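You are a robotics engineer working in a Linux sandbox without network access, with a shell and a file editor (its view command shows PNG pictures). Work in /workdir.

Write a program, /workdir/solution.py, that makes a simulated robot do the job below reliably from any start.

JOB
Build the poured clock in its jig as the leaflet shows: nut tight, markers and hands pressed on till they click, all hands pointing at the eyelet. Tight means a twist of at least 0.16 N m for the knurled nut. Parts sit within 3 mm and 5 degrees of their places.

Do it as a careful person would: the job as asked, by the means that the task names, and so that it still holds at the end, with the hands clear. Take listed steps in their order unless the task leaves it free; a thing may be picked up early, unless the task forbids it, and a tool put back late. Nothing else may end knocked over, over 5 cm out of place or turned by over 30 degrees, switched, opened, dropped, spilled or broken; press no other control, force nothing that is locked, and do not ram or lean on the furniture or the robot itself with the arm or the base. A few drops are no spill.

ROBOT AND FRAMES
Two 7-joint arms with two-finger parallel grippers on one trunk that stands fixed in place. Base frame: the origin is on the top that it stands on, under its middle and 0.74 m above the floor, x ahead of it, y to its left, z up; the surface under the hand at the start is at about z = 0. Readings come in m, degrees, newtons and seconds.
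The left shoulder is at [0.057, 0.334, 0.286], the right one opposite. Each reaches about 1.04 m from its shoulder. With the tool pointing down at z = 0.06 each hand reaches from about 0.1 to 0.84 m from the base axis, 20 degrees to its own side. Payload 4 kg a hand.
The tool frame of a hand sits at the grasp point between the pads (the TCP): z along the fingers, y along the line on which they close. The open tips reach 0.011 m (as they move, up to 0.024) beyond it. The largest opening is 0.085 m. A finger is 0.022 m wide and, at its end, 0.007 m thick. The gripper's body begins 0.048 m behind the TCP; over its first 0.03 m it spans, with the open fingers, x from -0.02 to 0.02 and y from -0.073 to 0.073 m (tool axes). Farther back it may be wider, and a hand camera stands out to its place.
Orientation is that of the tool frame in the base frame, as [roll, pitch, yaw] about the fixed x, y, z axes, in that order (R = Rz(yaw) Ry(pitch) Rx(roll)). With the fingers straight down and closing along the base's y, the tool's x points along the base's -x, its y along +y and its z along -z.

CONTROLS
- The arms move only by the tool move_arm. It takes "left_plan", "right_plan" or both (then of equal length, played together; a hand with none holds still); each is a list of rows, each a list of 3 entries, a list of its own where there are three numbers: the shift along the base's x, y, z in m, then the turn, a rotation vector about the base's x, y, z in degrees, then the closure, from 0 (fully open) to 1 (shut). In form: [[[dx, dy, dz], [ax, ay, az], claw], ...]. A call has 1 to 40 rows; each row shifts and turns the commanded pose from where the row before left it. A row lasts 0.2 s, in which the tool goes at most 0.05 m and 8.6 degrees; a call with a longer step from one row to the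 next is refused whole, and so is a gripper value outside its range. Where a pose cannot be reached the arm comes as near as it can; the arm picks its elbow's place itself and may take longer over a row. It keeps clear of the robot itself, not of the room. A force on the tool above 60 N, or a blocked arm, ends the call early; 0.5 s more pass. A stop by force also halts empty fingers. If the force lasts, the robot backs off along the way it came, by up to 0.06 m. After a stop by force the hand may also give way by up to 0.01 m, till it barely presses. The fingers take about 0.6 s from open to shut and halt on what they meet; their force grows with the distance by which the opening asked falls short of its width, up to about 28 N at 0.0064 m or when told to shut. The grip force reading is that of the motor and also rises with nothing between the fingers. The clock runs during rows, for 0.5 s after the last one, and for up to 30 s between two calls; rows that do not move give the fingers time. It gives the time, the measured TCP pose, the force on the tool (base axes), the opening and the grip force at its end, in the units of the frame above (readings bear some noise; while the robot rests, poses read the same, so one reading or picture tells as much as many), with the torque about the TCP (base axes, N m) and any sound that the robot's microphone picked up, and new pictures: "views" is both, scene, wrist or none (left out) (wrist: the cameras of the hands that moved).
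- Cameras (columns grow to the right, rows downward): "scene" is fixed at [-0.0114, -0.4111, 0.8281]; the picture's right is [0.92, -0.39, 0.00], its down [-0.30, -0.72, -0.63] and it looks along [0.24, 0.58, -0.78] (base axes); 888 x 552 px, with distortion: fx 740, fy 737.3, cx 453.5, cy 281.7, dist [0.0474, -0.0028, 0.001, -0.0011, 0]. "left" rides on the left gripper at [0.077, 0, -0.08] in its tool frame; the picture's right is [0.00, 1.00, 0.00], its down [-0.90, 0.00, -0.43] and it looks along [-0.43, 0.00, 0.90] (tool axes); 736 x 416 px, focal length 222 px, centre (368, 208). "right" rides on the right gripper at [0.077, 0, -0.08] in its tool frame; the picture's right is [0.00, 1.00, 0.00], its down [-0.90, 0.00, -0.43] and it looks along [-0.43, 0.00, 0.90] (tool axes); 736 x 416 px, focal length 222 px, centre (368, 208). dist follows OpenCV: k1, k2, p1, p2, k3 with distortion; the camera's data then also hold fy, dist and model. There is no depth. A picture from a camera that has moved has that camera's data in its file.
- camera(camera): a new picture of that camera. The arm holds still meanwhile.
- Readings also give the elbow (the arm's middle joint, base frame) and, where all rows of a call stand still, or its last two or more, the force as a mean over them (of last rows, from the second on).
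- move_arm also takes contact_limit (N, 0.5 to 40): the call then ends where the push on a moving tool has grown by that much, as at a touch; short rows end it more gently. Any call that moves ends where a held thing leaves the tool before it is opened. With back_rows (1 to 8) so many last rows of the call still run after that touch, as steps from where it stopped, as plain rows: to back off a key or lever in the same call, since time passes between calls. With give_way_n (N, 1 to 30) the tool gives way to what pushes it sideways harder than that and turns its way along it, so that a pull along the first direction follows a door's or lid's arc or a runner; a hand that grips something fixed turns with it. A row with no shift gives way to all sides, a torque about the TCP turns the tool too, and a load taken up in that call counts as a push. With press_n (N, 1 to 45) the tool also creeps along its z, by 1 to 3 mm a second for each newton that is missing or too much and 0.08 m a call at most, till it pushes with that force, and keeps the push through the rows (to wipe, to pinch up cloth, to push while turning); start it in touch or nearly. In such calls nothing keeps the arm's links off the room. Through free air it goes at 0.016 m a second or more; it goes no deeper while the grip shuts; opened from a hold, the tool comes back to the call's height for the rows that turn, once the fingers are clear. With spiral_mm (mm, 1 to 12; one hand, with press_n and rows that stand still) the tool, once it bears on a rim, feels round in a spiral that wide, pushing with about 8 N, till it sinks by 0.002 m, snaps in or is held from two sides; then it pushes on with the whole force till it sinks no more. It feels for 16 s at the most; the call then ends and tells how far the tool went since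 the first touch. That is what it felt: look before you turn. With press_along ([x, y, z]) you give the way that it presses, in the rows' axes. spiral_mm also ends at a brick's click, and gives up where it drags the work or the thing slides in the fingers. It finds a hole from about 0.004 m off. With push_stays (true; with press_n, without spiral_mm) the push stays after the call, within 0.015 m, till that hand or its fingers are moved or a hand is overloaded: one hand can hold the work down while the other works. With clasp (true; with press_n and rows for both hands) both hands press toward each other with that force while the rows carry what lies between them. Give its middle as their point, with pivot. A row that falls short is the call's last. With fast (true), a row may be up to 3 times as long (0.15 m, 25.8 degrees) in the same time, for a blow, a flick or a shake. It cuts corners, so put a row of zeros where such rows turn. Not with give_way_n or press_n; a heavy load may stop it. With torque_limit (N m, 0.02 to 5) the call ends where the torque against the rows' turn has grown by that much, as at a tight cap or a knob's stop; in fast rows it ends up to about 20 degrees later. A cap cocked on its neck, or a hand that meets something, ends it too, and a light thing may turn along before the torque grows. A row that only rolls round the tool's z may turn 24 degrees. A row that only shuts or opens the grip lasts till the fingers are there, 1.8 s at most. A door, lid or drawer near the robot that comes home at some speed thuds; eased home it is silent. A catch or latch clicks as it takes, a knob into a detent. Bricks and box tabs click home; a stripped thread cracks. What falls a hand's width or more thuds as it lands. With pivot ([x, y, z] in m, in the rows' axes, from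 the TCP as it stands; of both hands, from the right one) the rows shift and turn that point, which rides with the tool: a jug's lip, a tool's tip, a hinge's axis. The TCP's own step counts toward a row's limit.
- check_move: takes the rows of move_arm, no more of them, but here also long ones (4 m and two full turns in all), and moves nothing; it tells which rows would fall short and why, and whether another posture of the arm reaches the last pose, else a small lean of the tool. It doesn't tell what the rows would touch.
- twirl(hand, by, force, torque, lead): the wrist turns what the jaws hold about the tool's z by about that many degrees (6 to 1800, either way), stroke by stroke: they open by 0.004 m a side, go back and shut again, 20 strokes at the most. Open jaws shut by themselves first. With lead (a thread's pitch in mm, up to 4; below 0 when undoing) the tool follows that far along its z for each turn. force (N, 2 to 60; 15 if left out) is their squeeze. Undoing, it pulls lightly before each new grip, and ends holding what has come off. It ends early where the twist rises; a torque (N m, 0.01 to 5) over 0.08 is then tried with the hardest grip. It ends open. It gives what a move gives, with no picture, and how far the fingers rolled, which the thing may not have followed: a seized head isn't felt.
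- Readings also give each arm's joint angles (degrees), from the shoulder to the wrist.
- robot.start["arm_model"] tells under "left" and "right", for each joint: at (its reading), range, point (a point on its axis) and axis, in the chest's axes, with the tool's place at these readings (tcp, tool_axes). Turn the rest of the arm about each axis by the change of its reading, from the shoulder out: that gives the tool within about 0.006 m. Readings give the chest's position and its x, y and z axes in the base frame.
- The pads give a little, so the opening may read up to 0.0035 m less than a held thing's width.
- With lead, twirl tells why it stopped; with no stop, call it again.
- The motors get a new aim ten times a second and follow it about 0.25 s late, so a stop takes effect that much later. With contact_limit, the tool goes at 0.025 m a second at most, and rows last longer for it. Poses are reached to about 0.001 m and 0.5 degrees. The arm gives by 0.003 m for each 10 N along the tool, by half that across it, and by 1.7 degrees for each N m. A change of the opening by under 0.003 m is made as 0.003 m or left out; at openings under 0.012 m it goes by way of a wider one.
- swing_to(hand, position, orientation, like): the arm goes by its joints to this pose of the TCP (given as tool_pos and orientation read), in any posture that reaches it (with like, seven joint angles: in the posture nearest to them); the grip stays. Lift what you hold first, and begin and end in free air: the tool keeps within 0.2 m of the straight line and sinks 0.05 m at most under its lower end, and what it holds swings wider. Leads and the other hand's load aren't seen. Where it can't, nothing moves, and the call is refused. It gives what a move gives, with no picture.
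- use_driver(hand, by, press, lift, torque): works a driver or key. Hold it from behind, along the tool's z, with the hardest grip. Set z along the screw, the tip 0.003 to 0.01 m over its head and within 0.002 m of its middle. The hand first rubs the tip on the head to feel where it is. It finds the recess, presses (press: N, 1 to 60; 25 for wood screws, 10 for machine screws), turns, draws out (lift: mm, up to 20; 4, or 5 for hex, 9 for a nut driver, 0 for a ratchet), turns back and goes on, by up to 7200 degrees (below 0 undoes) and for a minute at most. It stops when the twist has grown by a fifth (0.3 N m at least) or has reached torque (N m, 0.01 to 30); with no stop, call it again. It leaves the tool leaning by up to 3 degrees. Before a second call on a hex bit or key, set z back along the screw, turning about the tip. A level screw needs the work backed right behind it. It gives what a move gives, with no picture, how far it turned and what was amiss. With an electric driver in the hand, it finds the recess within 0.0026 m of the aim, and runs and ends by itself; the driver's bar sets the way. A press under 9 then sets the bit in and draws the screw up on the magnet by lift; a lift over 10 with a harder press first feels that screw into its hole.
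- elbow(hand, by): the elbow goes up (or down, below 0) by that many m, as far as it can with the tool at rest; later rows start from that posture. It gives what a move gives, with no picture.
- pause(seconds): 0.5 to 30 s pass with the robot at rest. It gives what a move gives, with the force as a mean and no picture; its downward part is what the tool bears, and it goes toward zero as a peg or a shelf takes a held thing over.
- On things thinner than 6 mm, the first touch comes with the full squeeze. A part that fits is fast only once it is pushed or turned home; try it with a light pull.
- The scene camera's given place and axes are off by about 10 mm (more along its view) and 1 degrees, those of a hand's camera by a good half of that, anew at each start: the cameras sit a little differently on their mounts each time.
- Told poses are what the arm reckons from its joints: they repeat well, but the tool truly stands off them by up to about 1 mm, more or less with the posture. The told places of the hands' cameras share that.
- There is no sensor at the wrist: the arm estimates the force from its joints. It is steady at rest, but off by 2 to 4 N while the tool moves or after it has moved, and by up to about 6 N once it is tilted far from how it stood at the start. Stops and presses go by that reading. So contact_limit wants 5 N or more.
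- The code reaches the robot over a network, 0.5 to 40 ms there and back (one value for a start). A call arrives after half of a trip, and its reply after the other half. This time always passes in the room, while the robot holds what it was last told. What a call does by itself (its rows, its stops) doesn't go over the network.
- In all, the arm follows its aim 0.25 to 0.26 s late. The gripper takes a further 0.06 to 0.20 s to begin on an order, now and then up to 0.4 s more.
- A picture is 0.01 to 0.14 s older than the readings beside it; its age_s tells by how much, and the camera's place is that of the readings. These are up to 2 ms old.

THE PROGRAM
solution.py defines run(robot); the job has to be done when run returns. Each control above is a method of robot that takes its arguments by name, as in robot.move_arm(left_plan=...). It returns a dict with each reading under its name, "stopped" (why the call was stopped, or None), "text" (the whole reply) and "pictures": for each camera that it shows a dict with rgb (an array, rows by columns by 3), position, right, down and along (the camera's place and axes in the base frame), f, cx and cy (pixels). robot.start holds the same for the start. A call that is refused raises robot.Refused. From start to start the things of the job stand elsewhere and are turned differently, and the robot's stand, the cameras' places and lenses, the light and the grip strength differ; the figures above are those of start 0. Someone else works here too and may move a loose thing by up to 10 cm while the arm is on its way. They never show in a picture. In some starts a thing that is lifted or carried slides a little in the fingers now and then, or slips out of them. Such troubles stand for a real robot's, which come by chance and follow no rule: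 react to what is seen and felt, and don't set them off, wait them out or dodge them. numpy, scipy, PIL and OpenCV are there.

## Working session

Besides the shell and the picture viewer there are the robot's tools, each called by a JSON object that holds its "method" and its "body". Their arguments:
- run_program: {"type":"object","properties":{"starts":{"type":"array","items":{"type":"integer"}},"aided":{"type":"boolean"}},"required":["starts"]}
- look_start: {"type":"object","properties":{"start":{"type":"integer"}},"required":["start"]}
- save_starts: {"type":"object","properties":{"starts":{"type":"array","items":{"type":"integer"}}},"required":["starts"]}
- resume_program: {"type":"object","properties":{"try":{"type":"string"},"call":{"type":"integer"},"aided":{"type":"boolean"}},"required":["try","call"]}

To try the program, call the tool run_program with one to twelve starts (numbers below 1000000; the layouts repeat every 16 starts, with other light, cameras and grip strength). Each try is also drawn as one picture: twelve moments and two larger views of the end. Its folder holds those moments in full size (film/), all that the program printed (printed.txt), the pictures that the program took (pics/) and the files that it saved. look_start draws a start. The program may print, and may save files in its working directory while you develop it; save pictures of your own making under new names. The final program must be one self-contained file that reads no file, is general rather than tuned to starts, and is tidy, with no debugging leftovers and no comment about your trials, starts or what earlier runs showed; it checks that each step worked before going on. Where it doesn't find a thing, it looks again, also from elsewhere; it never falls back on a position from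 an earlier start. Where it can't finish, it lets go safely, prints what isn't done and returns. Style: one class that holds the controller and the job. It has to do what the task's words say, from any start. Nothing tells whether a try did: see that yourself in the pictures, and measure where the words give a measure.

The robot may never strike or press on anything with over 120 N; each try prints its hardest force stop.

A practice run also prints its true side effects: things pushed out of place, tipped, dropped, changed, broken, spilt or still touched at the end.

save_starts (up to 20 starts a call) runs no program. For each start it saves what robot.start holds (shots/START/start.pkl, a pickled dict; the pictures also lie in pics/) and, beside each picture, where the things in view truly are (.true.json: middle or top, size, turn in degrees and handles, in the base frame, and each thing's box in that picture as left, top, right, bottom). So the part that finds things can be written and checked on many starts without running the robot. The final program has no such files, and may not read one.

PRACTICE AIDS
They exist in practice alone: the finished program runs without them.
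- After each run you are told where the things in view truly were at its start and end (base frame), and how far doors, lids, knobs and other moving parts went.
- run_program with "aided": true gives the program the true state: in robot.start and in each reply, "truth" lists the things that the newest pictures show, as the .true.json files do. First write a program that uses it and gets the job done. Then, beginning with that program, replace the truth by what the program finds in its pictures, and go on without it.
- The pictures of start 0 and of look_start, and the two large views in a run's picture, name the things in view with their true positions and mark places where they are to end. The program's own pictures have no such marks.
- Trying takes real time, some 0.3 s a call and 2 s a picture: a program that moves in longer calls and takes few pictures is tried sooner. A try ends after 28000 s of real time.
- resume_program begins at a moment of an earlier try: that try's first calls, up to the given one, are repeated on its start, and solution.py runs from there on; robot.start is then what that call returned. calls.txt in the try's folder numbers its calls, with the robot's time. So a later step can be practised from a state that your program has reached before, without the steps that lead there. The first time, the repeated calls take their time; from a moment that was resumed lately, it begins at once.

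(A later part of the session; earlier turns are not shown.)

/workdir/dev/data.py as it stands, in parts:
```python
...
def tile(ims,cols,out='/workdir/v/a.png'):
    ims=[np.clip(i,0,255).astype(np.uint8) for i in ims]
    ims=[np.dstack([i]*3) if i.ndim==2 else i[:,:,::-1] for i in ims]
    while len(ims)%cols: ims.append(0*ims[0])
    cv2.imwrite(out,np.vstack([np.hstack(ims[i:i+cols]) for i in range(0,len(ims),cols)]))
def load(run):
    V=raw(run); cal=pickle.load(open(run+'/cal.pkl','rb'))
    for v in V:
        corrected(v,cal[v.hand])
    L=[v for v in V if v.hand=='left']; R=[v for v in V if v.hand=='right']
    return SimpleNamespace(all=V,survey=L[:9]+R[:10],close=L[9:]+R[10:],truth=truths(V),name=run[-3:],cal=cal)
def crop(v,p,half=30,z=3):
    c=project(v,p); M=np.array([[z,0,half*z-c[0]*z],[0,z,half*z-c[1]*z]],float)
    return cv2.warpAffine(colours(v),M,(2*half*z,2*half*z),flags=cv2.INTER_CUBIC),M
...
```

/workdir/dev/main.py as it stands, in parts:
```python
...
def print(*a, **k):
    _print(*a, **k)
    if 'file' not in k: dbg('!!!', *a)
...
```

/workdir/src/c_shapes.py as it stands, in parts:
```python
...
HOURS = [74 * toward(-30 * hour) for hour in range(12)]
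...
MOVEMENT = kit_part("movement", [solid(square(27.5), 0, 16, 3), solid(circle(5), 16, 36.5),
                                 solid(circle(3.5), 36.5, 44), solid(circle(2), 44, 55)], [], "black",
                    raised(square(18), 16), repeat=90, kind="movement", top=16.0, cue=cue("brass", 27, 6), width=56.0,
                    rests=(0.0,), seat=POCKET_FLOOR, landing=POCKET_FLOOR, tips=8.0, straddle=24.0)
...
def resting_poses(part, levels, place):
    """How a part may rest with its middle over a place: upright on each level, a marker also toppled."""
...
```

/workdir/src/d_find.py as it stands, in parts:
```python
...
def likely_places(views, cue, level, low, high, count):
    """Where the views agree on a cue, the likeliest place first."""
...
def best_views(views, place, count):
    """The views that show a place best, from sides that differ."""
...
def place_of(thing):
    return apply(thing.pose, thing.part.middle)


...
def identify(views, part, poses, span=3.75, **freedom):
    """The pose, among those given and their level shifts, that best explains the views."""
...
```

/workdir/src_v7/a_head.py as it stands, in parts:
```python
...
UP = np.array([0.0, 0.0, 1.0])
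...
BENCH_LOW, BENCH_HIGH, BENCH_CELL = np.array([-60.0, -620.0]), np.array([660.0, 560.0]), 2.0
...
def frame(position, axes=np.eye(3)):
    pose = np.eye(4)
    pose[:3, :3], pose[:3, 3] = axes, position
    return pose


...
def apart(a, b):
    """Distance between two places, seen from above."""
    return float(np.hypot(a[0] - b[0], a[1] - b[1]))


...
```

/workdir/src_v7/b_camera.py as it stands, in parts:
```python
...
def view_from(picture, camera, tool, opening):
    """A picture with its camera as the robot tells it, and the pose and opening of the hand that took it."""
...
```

{"method": "run_program", "body": {"starts": [1000,1003,1004,1005,1006,1007,1008,1009,92,93], "aided": true}}

```text
start 1000: the program ran to its end; ended at 4143 s after 2496 calls; force stops 0; side effects: none; picture: runs/049_start1000/film.png
truly, at the start (base frame, m): clock movement middle [0.489, 0.139, 0.027], turned 41.0 degrees; poured clock face middle [0.301, 0.261, 0.048], turned -119.0 degrees; rubber washer middle [0.443, -0.119, 0.018], turned -70.0 degrees; steel washer middle [0.461, -0.168, 0.017], turned -70.0 degrees; large hour marker middle [0.074, -0.09, 0.008], turned 80.0 degrees; small hour marker middle [0.12, -0.071, 0.008], turned -82.0 degrees; small hour marker middle [0.323, -0.203, 0.016], turned -87.0 degrees; large hour marker middle [0.156, -0.332, 0.008], turned 148.0 degrees; small hour marker middle [0.32, -0.127, 0.016], turned -87.0 degrees; small hour marker middle [0.282, -0.166, 0.016], turned -93.0 degrees; large hour marker middle [0.106, -0.169, 0.008], turned 142.0 degrees; small hour marker middle [0.375, -0.265, 0.008], turned -64.0 degrees; small hour marker middle [0.17, -0.074, 0.008], turned 70.0 degrees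; large hour marker middle [0.368, -0.162, 0.008], turned 146.0 degrees; small hour marker middle [0.243, -0.305, 0.007], turned 156.0 degrees; small hour marker middle [0.063, -0.145, 0.008], turned -167.0 degrees
truly, at the end (base frame, m): clock movement middle [0.489, 0.139, 0.027], turned 41.0 degrees; poured clock face middle [0.315, 0.0, 0.05], turned -90.0 degrees; steel washer middle [0.339, 0.012, 0.054], turned 44.0 degrees; large hour marker middle [0.389, 0.001, 0.055], turned 100.0 degrees; small hour marker middle [0.12, -0.071, 0.008], turned -82.0 degrees; small hour marker middle [0.323, -0.203, 0.016], turned -87.0 degrees; large hour marker middle [0.156, -0.332, 0.008], turned 148.0 degrees; small hour marker middle [0.38, -0.169, 0.008], turned 106.0 degrees; small hour marker middle [0.282, -0.166, 0.016], turned -93.0 degrees; large hour marker middle [0.316, -0.074, 0.055], turned 143.0 degrees; small hour marker middle [0.375, -0.265, 0.008], turned -64.0 degrees; small hour marker middle [0.38, -0.037, 0.055], turned 90.0 degrees; small hour marker middle [0.243, -0.305, 0.007], turned 156.0 degrees; small hour marker middle [0.063, -0.145, 0.008], turned -167.0 degrees; knurled nut middle [0.315, 0.001, 0.057], turned -46.0 degrees; hour hand middle [0.451, 0.054, 0.017], turned -85.0 degrees
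Trying again: no movement was found.
Trying again: no movement was found.
Trying again: no movement was found.
Trying again: no movement was found.
Trying again: no movement was found.
Trying again: no movement was found.
Trying again: no movement was found.
FAILED STEP no movement was found
Trying again: the rubber washer left the fingers.
Trying again: the rubber washer does not sit right.
Trying again: the rubber washer does not sit right.
Trying again: the rubber washer does not sit right.
Trying again: the steel washer left the fingers.
Trying again: the steel washer left the fingers.
Trying again: the fingers missed the steel washer.
Trying again: the nut left the fingers.
Trying again: the nut does not get tight.
Trying again: the nut does not get tight.
Trying again: the nut does not get tight.
Trying again: the nut does not get tight.
Trying again: the nut does not get tight.
Trying again: the nut does not get tight.
Trying again: the nut does not get tight.
FAILED STEP the nut does not get tight
Trying again: the large marker left the fingers.
Trying again: the small marker left the fingers.
The clock is built.

start 1003: the program ran to its end; ended at 2474 s after 1661 calls; force stops 0; side effects: none; picture: runs/049_start1003/film.png
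truly, at the start (base frame, m): clock movement middle [0.442, 0.11, 0.027], turned -14.0 degrees; poured clock face middle [0.219, 0.14, 0.048], turned -67.0 degrees; rubber washer middle [0.412, -0.183, 0.018], turned -78.0 degrees; steel washer middle [0.423, -0.233, 0.017], turned -78.0 degrees; large hour marker middle [0.106, -0.035, 0.008], turned 104.0 degrees; small hour marker middle [0.178, -0.147, 0.008], turned -83.0 degrees; small hour marker middle [0.318, -0.269, 0.016], turned -90.0 degrees; large hour marker middle [0.137, -0.177, 0.008], turned 65.0 degrees; small hour marker middle [0.354, -0.163, 0.008], turned -128.0 degrees; small hour marker middle [0.26, -0.143, 0.008], turned 40.0 degrees; large hour marker middle [0.127, -0.256, 0.008], turned -7.0 degrees; small hour marker middle [0.318, -0.307, 0.016], turned -90.0 degrees; small hour marker middle [0.175, -0.113, 0.008], turned 144.0 degrees; large hour marker middle [0.318, -0.231, 0.016], turned -90.0 degrees; small hour marker middle [0.175, -0.243, 0.006], turned -115.0 degrees; small hour marker middle [0.28, -0.307, 0.016], turned -90.0 degrees
truly, at the end (base frame, m): clock movement middle [0.315, -0.05, 0.058], turned 91.0 degrees; poured clock face middle [0.315, -0.05, 0.05], turned -89.0 degrees; steel washer middle [0.315, -0.05, 0.054], turned -49.0 degrees; large hour marker middle [0.317, -0.124, 0.055], turned 105.0 degrees; small hour marker middle [0.178, -0.147, 0.008], turned -83.0 degrees; small hour marker middle [0.318, -0.269, 0.016], turned -90.0 degrees; large hour marker middle [0.137, -0.177, 0.008], turned 65.0 degrees; small hour marker middle [0.418, 0.08, 0.008], turned -155.0 degrees; small hour marker middle [0.38, -0.086, 0.055], turned 29.0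 degrees; large hour marker middle [0.127, -0.256, 0.008], turned -7.0 degrees; small hour marker middle [0.318, -0.307, 0.016], turned -90.0 degrees; small hour marker middle [0.438, 0.14, 0.008], turned 173.0 degrees; large hour marker middle [0.389, -0.049, 0.055], turned 0.0 degrees; small hour marker middle [0.175, -0.243, 0.006], turned -115.0 degrees; small hour marker middle [0.28, -0.307, 0.016], turned -90.0 degrees; knurled nut middle [0.315, -0.05, 0.058], turned -35.0 degrees
Trying again: the rubber washer left the fingers.
Trying again: the fingers did not get down beside the rubber washer.
Trying again: the fingers did not get down beside the rubber washer.
Trying again: the fingers did not get down beside the rubber washer.
Trying again: the fingers did not get down beside the rubber washer.
Trying again: the fingers did not get down beside the rubber washer.
Trying again: no rubber washer was found.
FAILED STEP the fingers did not get down beside the rubber washer
Trying again: the steel washer left the fingers.
Trying again: the steel washer left the fingers.
Trying again: the nut left the fingers.
Trying again: the nut left the fingers.
Trying again: the large marker left the fingers.
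Trying again: the small marker left the fingers.
Trying again: the fingers missed the small marker.
Trying again: the small marker does not go on.
Trying again: the small marker does not go on.
Trying again: the small marker does not go on.
Trying again: the small marker does not go on.
Trying again: the small marker does not go on.
FAILED STEP the small marker does not go on
The clock is built.

start 1004: the program ran to its end; ended at 3700 s after 2170 calls; force stops 0; side effects: none; picture: runs/049_start1004/film.png
truly, at the start (base frame, m): clock movement middle [0.467, 0.155, 0.027], turned -153.0 degrees; poured clock face middle [0.308, 0.14, 0.048], turned -79.0 degrees; rubber washer middle [0.444, -0.17, 0.018], turned -73.0 degrees; steel washer middle [0.459, -0.22, 0.017], turned -73.0 degrees; large hour marker middle [0.154, -0.02, 0.008], turned 17.0 degrees; small hour marker middle [0.199, -0.069, 0.008], turned 142.0 degrees; small hour marker middle [0.359, -0.313, 0.008], turned -165.0 degrees; large hour marker middle [0.165, -0.227, 0.008], turned -119.0 degrees; small hour marker middle [0.318, -0.193, 0.016], turned -90.0 degrees; small hour marker middle [0.329, -0.139, 0.008], turned -60.0 degrees; large hour marker middle [0.136, -0.189, 0.008], turned 141.0 degrees; small hour marker middle [0.318, -0.307, 0.016], turned -90.0 degrees; small hour marker middle [0.154, -0.075, 0.008], turned -147.0 degrees; large hour marker middle [0.384, -0.166, 0.008], turned 117.0 degrees; small hour marker middle [0.242, -0.269, 0.016], turned -90.0 degrees; small hour marker middle [0.28, -0.307, 0.016], turned -90.0 degrees
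truly, at the end (base frame, m): clock movement middle [0.316, -0.05, 0.055], turned -90.0 degrees; poured clock face middle [0.315, -0.05, 0.05], turned -90.0 degrees; steel washer middle [0.444, -0.192, 0.009], turned -86.0 degrees; large hour marker middle [0.389, -0.049, 0.055], turned 18.0 degrees; small hour marker middle [0.38, -0.086, 0.055], turned 53.0 degrees; small hour marker middle [0.359, -0.313, 0.008], turned -165.0 degrees; large hour marker middle [0.165, -0.227, 0.008], turned -119.0 degrees; small hour marker middle [0.318, -0.193, 0.016], turned -90.0 degrees; small hour marker middle [0.439, 0.062, 0.008], turned -60.0 degrees; large hour marker middle [0.136, -0.189, 0.008], turned 141.0 degrees; small hour marker middle [0.318, -0.307, 0.016], turned -90.0 degrees; small hour marker middle [0.154, -0.075, 0.008], turned -147.0 degrees; large hour marker middle [0.316, -0.124, 0.055], turned -177.0 degrees; small hour marker middle [0.242, -0.269, 0.016], turned -90.0 degrees; small hour marker middle [0.28, -0.307, 0.016], turned -90.0 degrees; knurled nut middle [0.316, -0.05, 0.057], turned -157.0 degrees
Trying again: the fingers did not get down beside the small marker.
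Trying again: the movement left the fingers.
Trying again: the rubber washer left the fingers.
Trying again: the fingers did not get down beside the rubber washer.
Trying again: the fingers did not get down beside the rubber washer.
Trying again: the steel washer left the fingers.
Trying again: the steel washer left the fingers.
Trying again: the steel washer left the fingers.
Trying again: the fingers missed the steel washer.
Trying again: the fingers did not get down beside the steel washer.
Trying again: the fingers did not get down beside the steel washer.
Trying again: the fingers did not get down beside the steel washer.
FAILED STEP the steel washer left the fingers
Trying again: the nut left the fingers.
Trying again: the fingers missed the nut.
Trying again: the fingers did not get down beside the nut.
Trying again: the nut does not sit right.
Trying again: the nut does not sit right.
Trying again: the nut does not sit right.
Trying again: the nut does not sit right.
FAILED STEP the nut does not sit right
Trying again: the nut does not get tight.
Trying again: the nut does not get tight.
Trying again: the nut does not get tight.
Trying again: the nut does not get tight.
Trying again: the nut does not get tight.
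Trying again: the nut does not get tight.
Trying again: the nut does not get tight.
FAILED STEP the nut does not get tight
Trying again: the large marker left the fingers.
Trying again: the small marker left the fingers.
The clock is built.

start 1005: the program ran to its end; ended at 2856 s after 2075 calls; force stops 0; side effects: none; picture: runs/049_start1005/film.png
truly, at the start (base frame, m): clock movement middle [0.453, 0.295, 0.027], turned -176.0 degrees; poured clock face middle [0.26, 0.214, 0.048], turned -67.0 degrees; rubber washer middle [0.447, -0.131, 0.018], turned -91.0 degrees; steel washer middle [0.446, -0.183, 0.017], turned -91.0 degrees; large hour marker middle [0.164, -0.114, 0.008], turned -29.0 degrees; small hour marker middle [0.188, -0.014, 0.008], turned -39.0 degrees; small hour marker middle [0.328, -0.237, 0.016], turned -89.0 degrees; large hour marker middle [0.253, -0.277, 0.016], turned -89.0 degrees; small hour marker middle [0.327, -0.161, 0.016], turned -89.0 degrees; small hour marker middle [0.135, -0.171, 0.008], turned -82.0 degrees; large hour marker middle [0.29, -0.238, 0.016], turned -89.0 degrees; small hour marker middle [0.329, -0.275, 0.016], turned -89.0 degrees; small hour marker middle [0.204, -0.126, 0.008], turned -22.0 degrees; large hour marker middle [0.328, -0.199, 0.016], turned -89.0 degrees; small hour marker middle [0.252, -0.239, 0.016], turned -89.0 degrees; small hour marker middle [0.133, -0.256, 0.008], turned 31.0 degrees
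truly, at the end (base frame, m): clock movement middle [0.315, 0.0, 0.055], turned 179.0 degrees; poured clock face middle [0.274, 0.163, 0.044], turned -101.0 degrees; rubber washer middle [0.315, 0.001, 0.046], turned -91.0 degrees; steel washer middle [0.44, -0.163, 0.009], turned -90.0 degrees; large hour marker middle [0.311, -0.076, 0.019], turned -14.0 degrees; small hour marker middle [0.354, -0.199, 0.006], turned 35.0 degrees; small hour marker middle [0.328, -0.237, 0.016], turned -89.0 degrees; large hour marker middle [0.253, -0.277, 0.016], turned -89.0 degrees; small hour marker middle [0.327, -0.161, 0.016], turned -89.0 degrees; small hour marker middle [0.135, -0.171, 0.008], turned -82.0 degrees; large hour marker middle [0.29, -0.238, 0.016], turned -89.0 degrees; small hour marker middle [0.329, -0.275, 0.016], turned -89.0 degrees; small hour marker middle [0.38, -0.037, 0.055], turned 26.0 degrees; large hour marker middle [0.328, -0.199, 0.016], turned -89.0 degrees; small hour marker middle [0.252, -0.239, 0.016], turned -89.0 degrees; small hour marker middle [0.133, -0.256, 0.008], turned 31.0 degrees
Trying again: the movement left the fingers.
Trying again: the rubber washer left the fingers.
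Trying again: the rubber washer left the fingers.
Trying again: no face was found.
Trying again: no face was found.
Trying again: no face was found.
Trying again: no face was found.
Trying again: no face was found.
Trying again: no face was found.
Trying again: no face was found.
FAILED STEP no face was found
Trying again: the steel washer left the fingers.
Trying again: the fingers did not get down beside the steel washer.
Trying again: the fingers did not get down beside the steel washer.
Trying again: the fingers did not get down beside the steel washer.
Trying again: the fingers missed the steel washer.
Trying again: the steel washer left the fingers.
Trying again: the fingers did not get down beside the steel washer.
FAILED STEP the steel washer left the fingers
Trying again: the nut left the fingers.
Trying again: the large marker left the fingers.
Trying again: the large marker does not click.
Trying again: the large marker does not click.
Trying again: the large marker does not click.
Trying again: the large marker does not click.
Trying again: the large marker does not click.
Trying again: the large marker does not click.
FAILED STEP the large marker does not click
Trying again: the large marker does not click.
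Trying again: the large marker does not click.
Trying again: the large marker does not click.
Trying again: the large marker does not click.
Trying again: the large marker does not click.
Trying again: the fingers did not get down beside the large marker.
Trying again: the fingers did not get down beside the large marker.
FAILED STEP the fingers did not get down beside the large marker
Trying again: the small marker left the fingers.
Trying again: the small marker does not click.
Trying again: the small marker does not click.
Trying again: the small marker does not click.
Trying again: the small marker does not click.
Trying again: the small marker does not click.
Trying again: the small marker does not click.
FAILED STEP the small marker does not click
The clock is built.

start 1006: the program ran to its end; ended at 3255 s after 1932 calls; force stops 0; side effects: none; picture: runs/049_start1006/film.png
truly, at the start (base frame, m): clock movement middle [0.358, 0.21, 0.027], turned 17.0 degrees; poured clock face middle [0.185, 0.143, 0.048], turned -115.0 degrees; rubber washer middle [0.433, -0.2, 0.018], turned -91.0 degrees; steel washer middle [0.432, -0.252, 0.017], turned -91.0 degrees; large hour marker middle [0.13, -0.081, 0.008], turned 81.0 degrees; small hour marker middle [0.142, -0.114, 0.008], turned 143.0 degrees; small hour marker middle [0.268, -0.269, 0.016], turned -90.0 degrees; large hour marker middle [0.192, -0.307, 0.016], turned -90.0 degrees; small hour marker middle [0.2, -0.157, 0.008], turned 42.0 degrees; small hour marker middle [0.149, -0.293, 0.008], turned -95.0 degrees; large hour marker middle [0.352, -0.181, 0.008], turned -91.0 degrees; small hour marker middle [0.268, -0.307, 0.016], turned -90.0 degrees; small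 hour marker middle [0.273, -0.151, 0.008], turned 106.0 degrees; large hour marker middle [0.268, -0.231, 0.016], turned -90.0 degrees; small hour marker middle [0.192, -0.269, 0.016], turned -90.0 degrees; small hour marker middle [0.334, -0.301, 0.008], turned 54.0 degrees
truly, at the end (base frame, m): clock movement middle [0.265, -0.05, 0.055], turned 0.0 degrees; poured clock face middle [0.265, -0.05, 0.05], turned -90.0 degrees; steel washer middle [0.284, -0.063, 0.054], turned -89.0 degrees; large hour marker middle [0.339, -0.049, 0.055], turned 10.0 degrees; small hour marker middle [0.142, -0.114, 0.008], turned 143.0 degrees; small hour marker middle [0.268, -0.269, 0.016], turned -90.0 degrees; large hour marker middle [0.192, -0.307, 0.016], turned -90.0 degrees; small hour marker middle [0.397, 0.04, 0.006], turned 123.0 degrees; small hour marker middle [0.149, -0.293, 0.008], turned -95.0 degrees; large hour marker middle [0.265, -0.124, 0.055], turned -90.0 degrees; small hour marker middle [0.268, -0.307, 0.016], turned -90.0 degrees; small hour marker middle [0.329, -0.086, 0.055], turned 94.0 degrees; large hour marker middle [0.268, -0.231, 0.016], turned -90.0 degrees; small hour marker middle [0.192, -0.269, 0.016], turned -90.0 degrees; small hour marker middle [0.334, -0.301, 0.008], turned 54.0 degrees; knurled nut middle [0.265, -0.05, 0.057], turned -21.0 degrees
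Trying again: the fingers missed the small marker.
Trying again: the rubber washer left the fingers.
Trying again: the fingers did not get down beside the rubber washer.
Trying again: the steel washer left the fingers.
Trying again: the steel washer left the fingers.
Trying again: the steel washer left the fingers.
Trying again: the steel washer left the fingers.
Trying again: the steel washer left the fingers.
Trying again: the steel washer left the fingers.
Trying again: the fingers did not get down beside the steel washer.
FAILED STEP the steel washer left the fingers
Trying again: the nut left the fingers.
Trying again: the nut left the fingers.
Trying again: the fingers missed the nut.
Trying again: the nut does not sit right.
Trying again: the nut does not get tight.
Trying again: the nut does not get tight.
Trying again: the nut does not get tight.
Trying again: the nut does not get tight.
Trying again: the nut does not get tight.
Trying again: the nut does not get tight.
Trying again: the nut does not get tight.
FAILED STEP the nut does not get tight
Trying again: the large marker left the fingers.
Trying again: the large marker does not click.
Trying again: the small marker left the fingers.
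The clock is built.

start 1007: the program ran to its end; ended at 1173 s after 761 calls; force stops 0; side effects: none; picture: runs/049_start1007/film.png
truly, at the start (base frame, m): clock movement middle [0.42, 0.243, 0.027], turned -138.0 degrees; poured clock face middle [0.256, 0.31, 0.048], turned -80.0 degrees; rubber washer middle [0.392, -0.088, 0.018], turned -105.0 degrees; steel washer middle [0.379, -0.139, 0.017], turned -105.0 degrees; large hour marker middle [0.153, 0.052, 0.008], turned 131.0 degrees; small hour marker middle [0.181, -0.049, 0.008], turned -57.0 degrees; small hour marker middle [0.268, -0.169, 0.016], turned -90.0 degrees; large hour marker middle [0.115, -0.243, 0.008], turned 2.0 degrees; small hour marker middle [0.371, -0.024, 0.008], turned -175.0 degrees; small hour marker middle [0.096, -0.07, 0.008], turned -48.0 degrees; large hour marker middle [0.116, -0.021, 0.008], turned -52.0 degrees; small hour marker middle [0.303, -0.163, 0.008], turned -69.0 degrees; small hour marker middle [0.151, -0.006, 0.008], turned -156.0 degrees; large hour marker middle [0.3, -0.127, 0.008], turned 109.0 degrees; small hour marker middle [0.192, -0.169, 0.016], turned -90.0 degrees; small hour marker middle [0.254, -0.245, 0.008], turned 160.0 degrees
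truly, at the end (base frame, m): clock movement middle [0.265, 0.05, 0.055], turned 179.0 degrees; poured clock face middle [0.265, 0.05, 0.05], turned -90.0 degrees; steel washer middle [0.265, 0.05, 0.054], turned -125.0 degrees; large hour marker middle [0.339, 0.05, 0.055], turned 102.0 degrees; small hour marker middle [0.181, -0.049, 0.008], turned -57.0 degrees; small hour marker middle [0.268, -0.169, 0.016], turned -90.0 degrees; large hour marker middle [0.115, -0.243, 0.008], turned 2.0 degrees; small hour marker middle [0.371, -0.024, 0.008], turned -175.0 degrees; small hour marker middle [0.096, -0.07, 0.008], turned -48.0 degrees; large hour marker middle [0.266, -0.024, 0.055], turned -52.0 degrees; small hour marker middle [0.303, -0.163, 0.008], turned -69.0 degrees; small hour marker middle [0.33, 0.013, 0.055], turned -151.0 degrees; large hour marker middle [0.3, -0.127, 0.008], turned 110.0 degrees; small hour marker middle [0.192, -0.169, 0.016], turned -90.0 degrees; small hour marker middle [0.254, -0.245, 0.008], turned 160.0 degrees; knurled nut middle [0.265, 0.05, 0.058], turned -130.0 degrees
Trying again: the rubber washer left the fingers.
Trying again: the steel washer left the fingers.
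Trying again: the steel washer left the fingers.
Trying again: the fingers missed the steel washer.
Trying again: the steel washer left the fingers.
Trying again: the fingers missed the steel washer.
Trying again: the steel washer left the fingers.
Trying again: the fingers missed the steel washer.
Trying again: the nut left the fingers.
Trying again: the large marker left the fingers.
Trying again: the fingers missed the large marker.
Trying again: the small marker left the fingers.
The clock is built.

start 1008: the program ran to its end; ended at 1580 s after 955 calls; force stops 0; side effects: none; picture: runs/049_start1008/film.png
truly, at the start (base frame, m): clock movement middle [0.476, 0.229, 0.027], turned 13.0 degrees; poured clock face middle [0.26, 0.285, 0.048], turned -99.0 degrees; rubber washer middle [0.43, -0.066, 0.018], turned -113.0 degrees; steel washer middle [0.409, -0.113, 0.017], turned -113.0 degrees; large hour marker middle [0.147, 0.091, 0.008], turned 172.0 degrees; small hour marker middle [0.28, -0.081, 0.016], turned -90.0 degrees; small hour marker middle [0.191, -0.129, 0.008], turned -71.0 degrees; large hour marker middle [0.182, 0.0, 0.008], turned 153.0 degrees; small hour marker middle [0.359, -0.009, 0.008], turned 158.0 degrees; small hour marker middle [0.242, -0.081, 0.016], turned -90.0 degrees; large hour marker middle [0.092, -0.01, 0.008], turned -142.0 degrees; small hour marker middle [0.318, -0.157, 0.016], turned -90.0 degrees; small hour marker middle [0.145, 0.001, 0.008], turned 3.0 degrees; large hour marker middle [0.318, -0.081, 0.016], turned -90.0 degrees; small hour marker middle [0.121, -0.09, 0.008], turned -78.0 degrees; small hour marker middle [0.175, -0.225, 0.008], turned -42.0 degrees
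truly, at the end (base frame, m): clock movement middle [0.315, 0.1, 0.055], turned 0.0 degrees; poured clock face middle [0.314, 0.1, 0.05], turned -89.0 degrees; steel washer middle [0.315, 0.1, 0.054], turned -88.0 degrees; large hour marker middle [0.388, 0.101, 0.055], turned 91.0 degrees; small hour marker middle [0.379, 0.064, 0.055], turned -90.0 degrees; small hour marker middle [0.191, -0.129, 0.008], turned -71.0 degrees; large hour marker middle [0.302, -0.002, 0.008], turned 28.0 degrees; small hour marker middle [0.484, 0.228, 0.008], turned 157.0 degrees; small hour marker middle [0.242, -0.081, 0.016], turned -90.0 degrees; large hour marker middle [0.092, -0.01, 0.008], turned -142.0 degrees; small hour marker middle [0.318, -0.157, 0.016], turned -90.0 degrees; small hour marker middle [0.145, 0.001, 0.008], turned 3.0 degrees; large hour marker middle [0.316, 0.026, 0.055], turned -89.0 degrees; small hour marker middle [0.121, -0.09, 0.008], turned -78.0 degrees; small hour marker middle [0.175, -0.225, 0.008], turned -42.0 degrees; knurled nut middle [0.315, 0.1, 0.058], turned -103.0 degrees
Trying again: the movement left the fingers.
Trying again: the rubber washer left the fingers.
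Trying again: the fingers missed the rubber washer.
Trying again: the fingers missed the rubber washer.
Trying again: the steel washer left the fingers.
Trying again: the steel washer left the fingers.
Trying again: the steel washer left the fingers.
Trying again: the fingers missed the steel washer.
Trying again: the nut left the fingers.
Trying again: the nut binds before it is down.
Trying again: the large marker left the fingers.
Trying again: the small marker left the fingers.
Trying again: the small marker left the fingers.
The clock is built.

start 1009: the program ran to its end; ended at 1684 s after 974 calls; force stops 0; side effects: none; picture: runs/049_start1009/film.png
truly, at the start (base frame, m): clock movement middle [0.407, 0.206, 0.027], turned 92.0 degrees; poured clock face middle [0.244, 0.195, 0.048], turned -71.0 degrees; rubber washer middle [0.411, -0.21, 0.018], turned -62.0 degrees; steel washer middle [0.435, -0.256, 0.017], turned -62.0 degrees; large hour marker middle [0.164, -0.228, 0.008], turned 53.0 degrees; small hour marker middle [0.18, -0.031, 0.008], turned 12.0 degrees; small hour marker middle [0.318, -0.269, 0.016], turned -90.0 degrees; large hour marker middle [0.017, -0.168, 0.008], turned -137.0 degrees; small hour marker middle [0.467, -0.103, 0.008], turned 142.0 degrees; small hour marker middle [0.142, -0.144, 0.008], turned -131.0 degrees; large hour marker middle [0.28, -0.269, 0.016], turned -90.0 degrees; small hour marker middle [0.304, -0.336, 0.008], turned 15.0 degrees; small hour marker middle [0.191, -0.147, 0.008], turned -128.0 degrees; large hour marker middle [0.189, -0.084, 0.008], turned 138.0 degrees; small hour marker middle [0.242, -0.269, 0.016], turned -90.0 degrees; small hour marker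 middle [0.092, -0.186, 0.008], turned 157.0 degrees
truly, at the end (base frame, m): clock movement middle [0.315, -0.05, 0.055], turned 0.0 degrees; poured clock face middle [0.315, -0.049, 0.05], turned -90.0 degrees; steel washer middle [0.315, -0.05, 0.054], turned -49.0 degrees; large hour marker middle [0.164, -0.228, 0.008], turned 53.0 degrees; small hour marker middle [0.379, -0.086, 0.055], turned -51.0 degrees; small hour marker middle [0.32, -0.269, 0.016], turned -90.0 degrees; large hour marker middle [0.017, -0.168, 0.008], turned -137.0 degrees; small hour marker middle [0.467, -0.103, 0.008], turned 142.0 degrees; small hour marker middle [0.142, -0.144, 0.008], turned -131.0 degrees; large hour marker middle [0.315, -0.123, 0.055], turned -90.0 degrees; small hour marker middle [0.304, -0.336, 0.008], turned 15.0 degrees; small hour marker middle [0.191, -0.147, 0.008], turned -128.0 degrees; large hour marker middle [0.389, -0.049, 0.055], turned 167.0 degrees; small hour marker middle [0.244, -0.269, 0.016], turned -90.0 degrees; small hour marker middle [0.092, -0.186, 0.008], turned 157.0 degrees; knurled nut middle [0.315, -0.05, 0.058], turned -75.0 degrees
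Trying again: the movement left the fingers.
Trying again: the rubber washer left the fingers.
Trying again: the steel washer left the fingers.
Trying again: the steel washer left the fingers.
Trying again: the steel washer left the fingers.
Trying again: the steel washer left the fingers.
Trying again: the nut left the fingers.
Trying again: the large marker left the fingers.
Trying again: the fingers missed the large marker.
Trying again: the small marker left the fingers.
Trying again: the fingers did not get down beside the small marker.
Trying again: the fingers did not get down beside the small marker.
The clock is built.

start 92: the program ran to its end; ended at 8988 s after 6237 calls; force stops 0; side effects: none; picture: runs/049_start92/film.png
truly, at the start (base frame, m): clock movement middle [0.467, 0.155, 0.027], turned -153.0 degrees; poured clock face middle [0.308, 0.14, 0.048], turned -79.0 degrees; rubber washer middle [0.444, -0.17, 0.018], turned -74.0 degrees; steel washer middle [0.459, -0.22, 0.017], turned -74.0 degrees; large hour marker middle [0.154, -0.02, 0.008], turned 17.0 degrees; small hour marker middle [0.199, -0.069, 0.008], turned 142.0 degrees; small hour marker middle [0.359, -0.313, 0.008], turned -165.0 degrees; large hour marker middle [0.165, -0.227, 0.008], turned -119.0 degrees; small hour marker middle [0.318, -0.193, 0.016], turned -90.0 degrees; small hour marker middle [0.329, -0.139, 0.008], turned -60.0 degrees; large hour marker middle [0.136, -0.189, 0.008], turned 141.0 degrees; small hour marker middle [0.318, -0.307, 0.016], turned -90.0 degrees; small hour marker middle [0.154, -0.076, 0.008], turned -147.0 degrees; large hour marker middle [0.384, -0.166, 0.008], turned 117.0 degrees; small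 hour marker middle [0.242, -0.269, 0.016], turned -90.0 degrees; small hour marker middle [0.28, -0.307, 0.016], turned -90.0 degrees
truly, at the end (base frame, m): clock movement middle [0.315, 0.067, 0.038], turned 30.0 degrees; poured clock face middle [0.24, 0.103, 0.037], turned -50.0 degrees; rubber washer middle [0.317, 0.063, 0.03], turned 73.0 degrees; steel washer middle [0.138, -0.023, 0.001], turned -177.0 degrees; large hour marker middle [0.31, -0.16, 0.008], turned -38.0 degrees; small hour marker middle [0.297, -0.102, 0.018], turned -88.0 degrees; small hour marker middle [0.359, -0.313, 0.008], turned -165.0 degrees; large hour marker middle [0.165, -0.227, 0.008], turned -119.0 degrees; small hour marker middle [0.318, -0.193, 0.016], turned -90.0 degrees; small hour marker middle [0.379, -0.221, 0.008], turned -59.0 degrees; large hour marker middle [0.136, -0.189, 0.008], turned 141.0 degrees; small hour marker middle [0.318, -0.307, 0.016], turned -90.0 degrees; small hour marker middle [0.155, -0.075, 0.008], turned -147.0 degrees; large hour marker middle [0.465, 0.144, 0.007], turned -98.0 degrees; small hour marker middle [0.242, -0.269, 0.016], turned -90.0 degrees; small hour marker middle [0.28, -0.307, 0.016], turned -90.0 degrees
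ain: the steel washer left the fingers.
Trying again: the steel washer left the fingers.
Trying again: the fingers did not get down beside the steel washer.
Trying again: the fingers missed the steel washer.
Trying again: the fingers did not get down beside the steel washer.
Trying again: the fingers did not get down beside the steel washer.
Trying again: the fingers missed the steel washer.
FAILED STEP the steel washer is not where it was seen
Trying again: the nut left the fingers.
Trying again: the fingers missed the nut.
Trying again: the fingers missed the nut.
Trying again: the nut does not sit right.
Trying again: the nut does not sit right.
Trying again: the nut does not sit right.
Trying again: the fingers did not get down beside the nut.
FAILED STEP the fingers did not get down beside the nut
Trying again: the nut does not get tight.
Trying again: the nut does not get tight.
Trying again: the nut does not get tight.
Trying again: the nut does not get tight.
Trying again: the nut does not get tight.
Trying again: the nut does not get tight.
Trying again: the nut does not get tight.
FAILED STEP the nut does not get tight
Trying again: the large marker left the fingers.
Trying again: the large marker does not click.
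Trying again: the large marker does not click.
Trying again: the large marker does not click.
Trying again: the large marker does not click.
Trying again: the large marker does not click.
Trying again: the large marker does not click.
FAILED STEP the large marker does not click
Trying again: the large marker does not click.
Trying again: the large marker does not click.
Trying again: the large marker does not click.
Trying again: the large marker does not click.
Trying again: the large marker does not click.
Trying again: the fingers did not get down beside the large marker.
Trying again: the fingers did not get down beside the large marker.
FAILED STEP the fingers did not get down beside the large marker
Trying again: the small marker left the fingers.
Trying again: the fingers did not get down beside the small marker.
Trying again: the fingers did not get down beside the small marker.
Trying again: the fingers did not get down beside the small marker.
Trying again: the fingers did not get down beside the small marker.
Trying again: the fingers did not get down beside the small marker.
Trying again: the fingers did not get down beside the small marker.
FAILED STEP the fingers did not get down beside the small marker
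The clock is built.

start 93: the program ran to its end; ended at 2904 s after 1889 calls; force stops 0; side effects: none; picture: runs/049_start93/film.png
truly, at the start (base frame, m): clock movement middle [0.453, 0.295, 0.027], turned -176.0 degrees; poured clock face middle [0.26, 0.214, 0.048], turned -67.0 degrees; rubber washer middle [0.447, -0.131, 0.018], turned -91.0 degrees; steel washer middle [0.446, -0.183, 0.017], turned -91.0 degrees; large hour marker middle [0.164, -0.114, 0.008], turned -29.0 degrees; small hour marker middle [0.188, -0.014, 0.008], turned -39.0 degrees; small hour marker middle [0.328, -0.237, 0.016], turned -89.0 degrees; large hour marker middle [0.253, -0.277, 0.016], turned -89.0 degrees; small hour marker middle [0.327, -0.161, 0.016], turned -89.0 degrees; small hour marker middle [0.135, -0.171, 0.008], turned -82.0 degrees; large hour marker middle [0.29, -0.238, 0.016], turned -89.0 degrees; small hour marker middle [0.329, -0.275, 0.016], turned -89.0 degrees; small hour marker middle [0.204, -0.126, 0.008], turned -22.0 degrees; large hour marker middle [0.328, -0.199, 0.016], turned -89.0 degrees; small hour marker middle [0.252, -0.239, 0.016], turned -89.0 degrees; small hour marker middle [0.133, -0.256, 0.008], turned 31.0 degrees
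truly, at the end (base frame, m): clock movement middle [0.315, 0.0, 0.058], turned -91.0 degrees; poured clock face middle [0.315, 0.0, 0.05], turned -90.0 degrees; steel washer middle [0.315, 0.0, 0.054], turned -57.0 degrees; large hour marker middle [0.315, -0.074, 0.055], turned 109.0 degrees; small hour marker middle [0.379, -0.037, 0.055], turned 91.0 degrees; small hour marker middle [0.328, -0.238, 0.016], turned -89.0 degrees; large hour marker middle [0.253, -0.277, 0.016], turned -89.0 degrees; small hour marker middle [0.327, -0.162, 0.016], turned -89.0 degrees; small hour marker middle [0.135, -0.171, 0.008], turned -82.0 degrees; large hour marker middle [0.29, -0.238, 0.016], turned -89.0 degrees; small hour marker middle [0.329, -0.276, 0.016], turned -89.0 degrees; small hour marker middle [0.204, -0.126, 0.008], turned -22.0 degrees; large hour marker middle [0.389, 0.0, 0.055], turned -155.0 degrees; small hour marker middle [0.252, -0.239, 0.016], turned -89.0 degrees; small hour marker middle [0.133, -0.256, 0.008], turned 31.0 degrees; knurled nut middle [0.315, 0.0, 0.058], turned -93.0 degrees
Trying again: the movement left the fingers.
Trying again: the rubber washer left the fingers.
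Trying again: the fingers did not get down beside the rubber washer.
Trying again: the fingers did not get down beside the rubber washer.
Trying again: the fingers did not get down beside the rubber washer.
Trying again: the fingers did not get down beside the rubber washer.
Trying again: the rubber washer is not where it was seen.
Trying again: the fingers did not get down beside the rubber washer.
FAILED STEP the rubber washer is not where it was seen
Trying again: the steel washer left the fingers.
Trying again: the steel washer left the fingers.
Trying again: the steel washer does not go on.
Trying again: the steel washer fell onto its seat.
Trying again: the nut left the fingers.
Trying again: the nut left the fingers.
Trying again: the fingers missed the large marker.
Trying again: the large marker left the fingers.
Trying again: the small marker left the fingers.
The clock is built.
```

```bash
cd /workdir
grep -E "\* (jig|stock)" runs/049_start1000/dbg.txt | cut -c1-220 | head -8; grep -E "tumbled" runs/049_start1000/dbg.txt | head -4 | cut -c1-200; for r in runs/049_*; do tail -1 $r/dbg.txt; done; for s in 1000 1003 1004 1005 1006 1007 1008 1009 92 93; do grep -m1 "\* jig" runs/049_start$s/dbg.txt | grep -o "leaflet [0-9]*"; done
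```

```text
  * jig jig [315.1   0.5   0. ] ax[-0.  0.  1.] yaw0.0 q0.51 leaflet 547 {'left': (array([-1.3,  0.4,  0. ]), array([ -0.5,   4.2, -10.2])), 'right': (array([0., 0., 0.]), array([-1.7, -2.5,  2.8]))}
  * stock face [301.5 261.6  45. ] ax[-0.  0.  1.] yaw-29.1 q0.66
  * stock nut [ 478.3 -216.6   16. ] ax[ 0. -0.  1.] yaw-0.1 q0.56
  * stock rubber washer [ 442.9 -119.4   16. ] ax[-0.  0.  1.] yaw-0.0 q0.57
  * stock steel washer [ 460.9 -168.    16. ] ax[-0.  0.  1.] yaw0.0 q0.56
  * stock hour hand [430.4  52.9  14. ] ax[ 0. -0.  1.] yaw5.5 q0.61
  * stock minute hand [434.3   7.3  14. ] ax[0. 0. 1.] yaw4.7 q0.70
  * stock second hand [437.8 -38.5  14. ] ax[0. 0. 1.] yaw4.7 q0.72
  * tumbled [ 321. -599.   46.] -> movement [ 331.6 -568.4   75.4] ax[-1.  -0.1 -0.1] yaw-179.0 q0.21 fit 0.21
  * tumbled [ 390.  -591.5    6. ] -> movement [ 381.6 -576.2   62.6] ax[0.7 0.5 0.6] yaw79.3 q0.18 fit 0.18
  * tumbled [ 319.5 -536.    54. ] -> movement [ 314.4 -504.9   98.3] ax[ 1.  -0.1 -0.1] yaw-60.7 q0.24 fit 0.24
  * tumbled [ 321. -599.   46.] -> movement [ 331.7 -569.    73. ] ax[-1.  -0.1 -0.1] yaw-44.4 q0.24 fit 0.24
REAL 5253 s, cpu 831 s, 366 pics, 266 MB
REAL 3691 s, cpu 687 s, 333 pics, 269 MB
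REAL 4755 s, cpu 453 s, 215 pics, 270 MB
REAL 3591 s, cpu 641 s, 452 pics, 273 MB
REAL 4515 s, cpu 298 s, 155 pics, 267 MB
REAL 2183 s, cpu 401 s, 158 pics, 272 MB
REAL 3011 s, cpu 699 s, 195 pics, 272 MB
REAL 3078 s, cpu 737 s, 215 pics, 268 MB
REAL 11591 s, cpu 3035 s, 1835 pics, 318 MB
REAL 4109 s, cpu 932 s, 491 pics, 290 MB
leaflet 547
leaflet 542
leaflet 547
leaflet 553
leaflet 496
leaflet 496
leaflet 545
leaflet 545
leaflet 547
leaflet 552
```

View /workdir/runs/049_start1000/pics/000_scene.png

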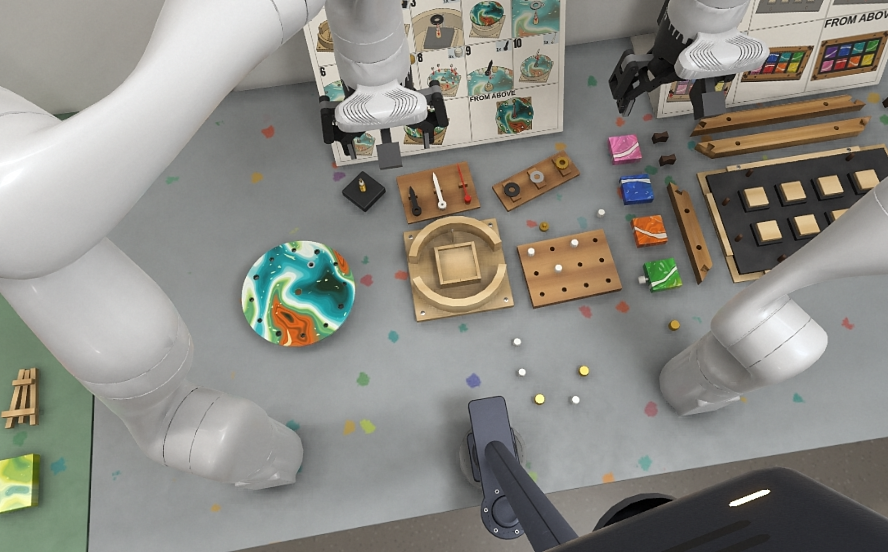

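```bash
cd /workdir && cat > dev/t_mov.py <<'EOF'
exec(open('/workdir/dev/data.py').read())
def first(run,n=27):
    files=sorted([f for f in glob.glob(run+'/pics/*.png') if not os.path.basename(f).startswith('000')],key=lambda f:int(os.path.basename(f).split('_')[0]))
    P=pickle.load(open(run+'/log.pkl','rb')); files=files[-len(P):]; cal=pickle.load(open(run+'/cal.pkl','rb')); V=[]
    for p,f in list(zip(P,files))[:n]:
        p['rgb']=cv2.imread(f)[:,:,::-1]; h=p['hand']; st=p['st']
        v=view_from(p,cal[h],frame(np.array(st[h+'_tool_pos'])*1000,Rotation.from_euler('xyz',st[h+'_orientation'],degrees=True).as_matrix()),st[h+'_grip_width']*1000); v.hand=h; v.truth=p['truth']; v.n=p['n']; V.append(v)
    return V
if __name__=='__main__':
    V=first('/workdir/runs/049_start1000'); t=np.array([489,139,0.])
    L=likely_places(V,MOVEMENT.cue,0,BENCH_LOW,(537,560),31)
    print([(round(s,2),p[:2]) for s,p in L[:14]])
    print('true',[(i,round(s,2),p[:2]) for i,(s,p) in enumerate(L) if apart(p,t)<15])
    near=best_views(V,t+16*UP,3); f=identify(near,MOVEMENT,resting_poses(MOVEMENT,[0],t)); print(f.fit,f.quality,place_of(f))
    tile([crop(v,t+20*UP,50,3)[0] for v in best_views(V,t+16*UP,6)],3)
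EOF
python dev/t_mov.py
```

```text
[(np.float32(0.48), array([ 469.5, -215. ])), (np.float32(0.43), array([ 492., -464.])), (np.float32(0.42), array([ 169.5, -335. ])), (np.float32(0.4), array([ 483., -209.])), (np.float32(0.4), array([ 475.5, -471.5])), (np.float32(0.38), array([ 484.5, -218. ])), (np.float32(0.35), array([ 508.5, -479. ])), (np.float32(0.34), array([ 460.5, -527. ])), (np.float32(0.34), array([ 510., -215.])), (np.float32(0.34), array([ 463.5, -480.5])), (np.float32(0.33), array([ 117., -167.])), (np.float32(0.33), array([ 463.5, -459.5])), (np.float32(0.32), array([ 492., -476.])), (np.float32(0.3), array([ 447. , -474.5]))]
true [(18, np.float32(0.27), array([487.5, 139. ]))]
0.582270865870059 0.582270865870059 [489.04 139.9    0.  ]
```

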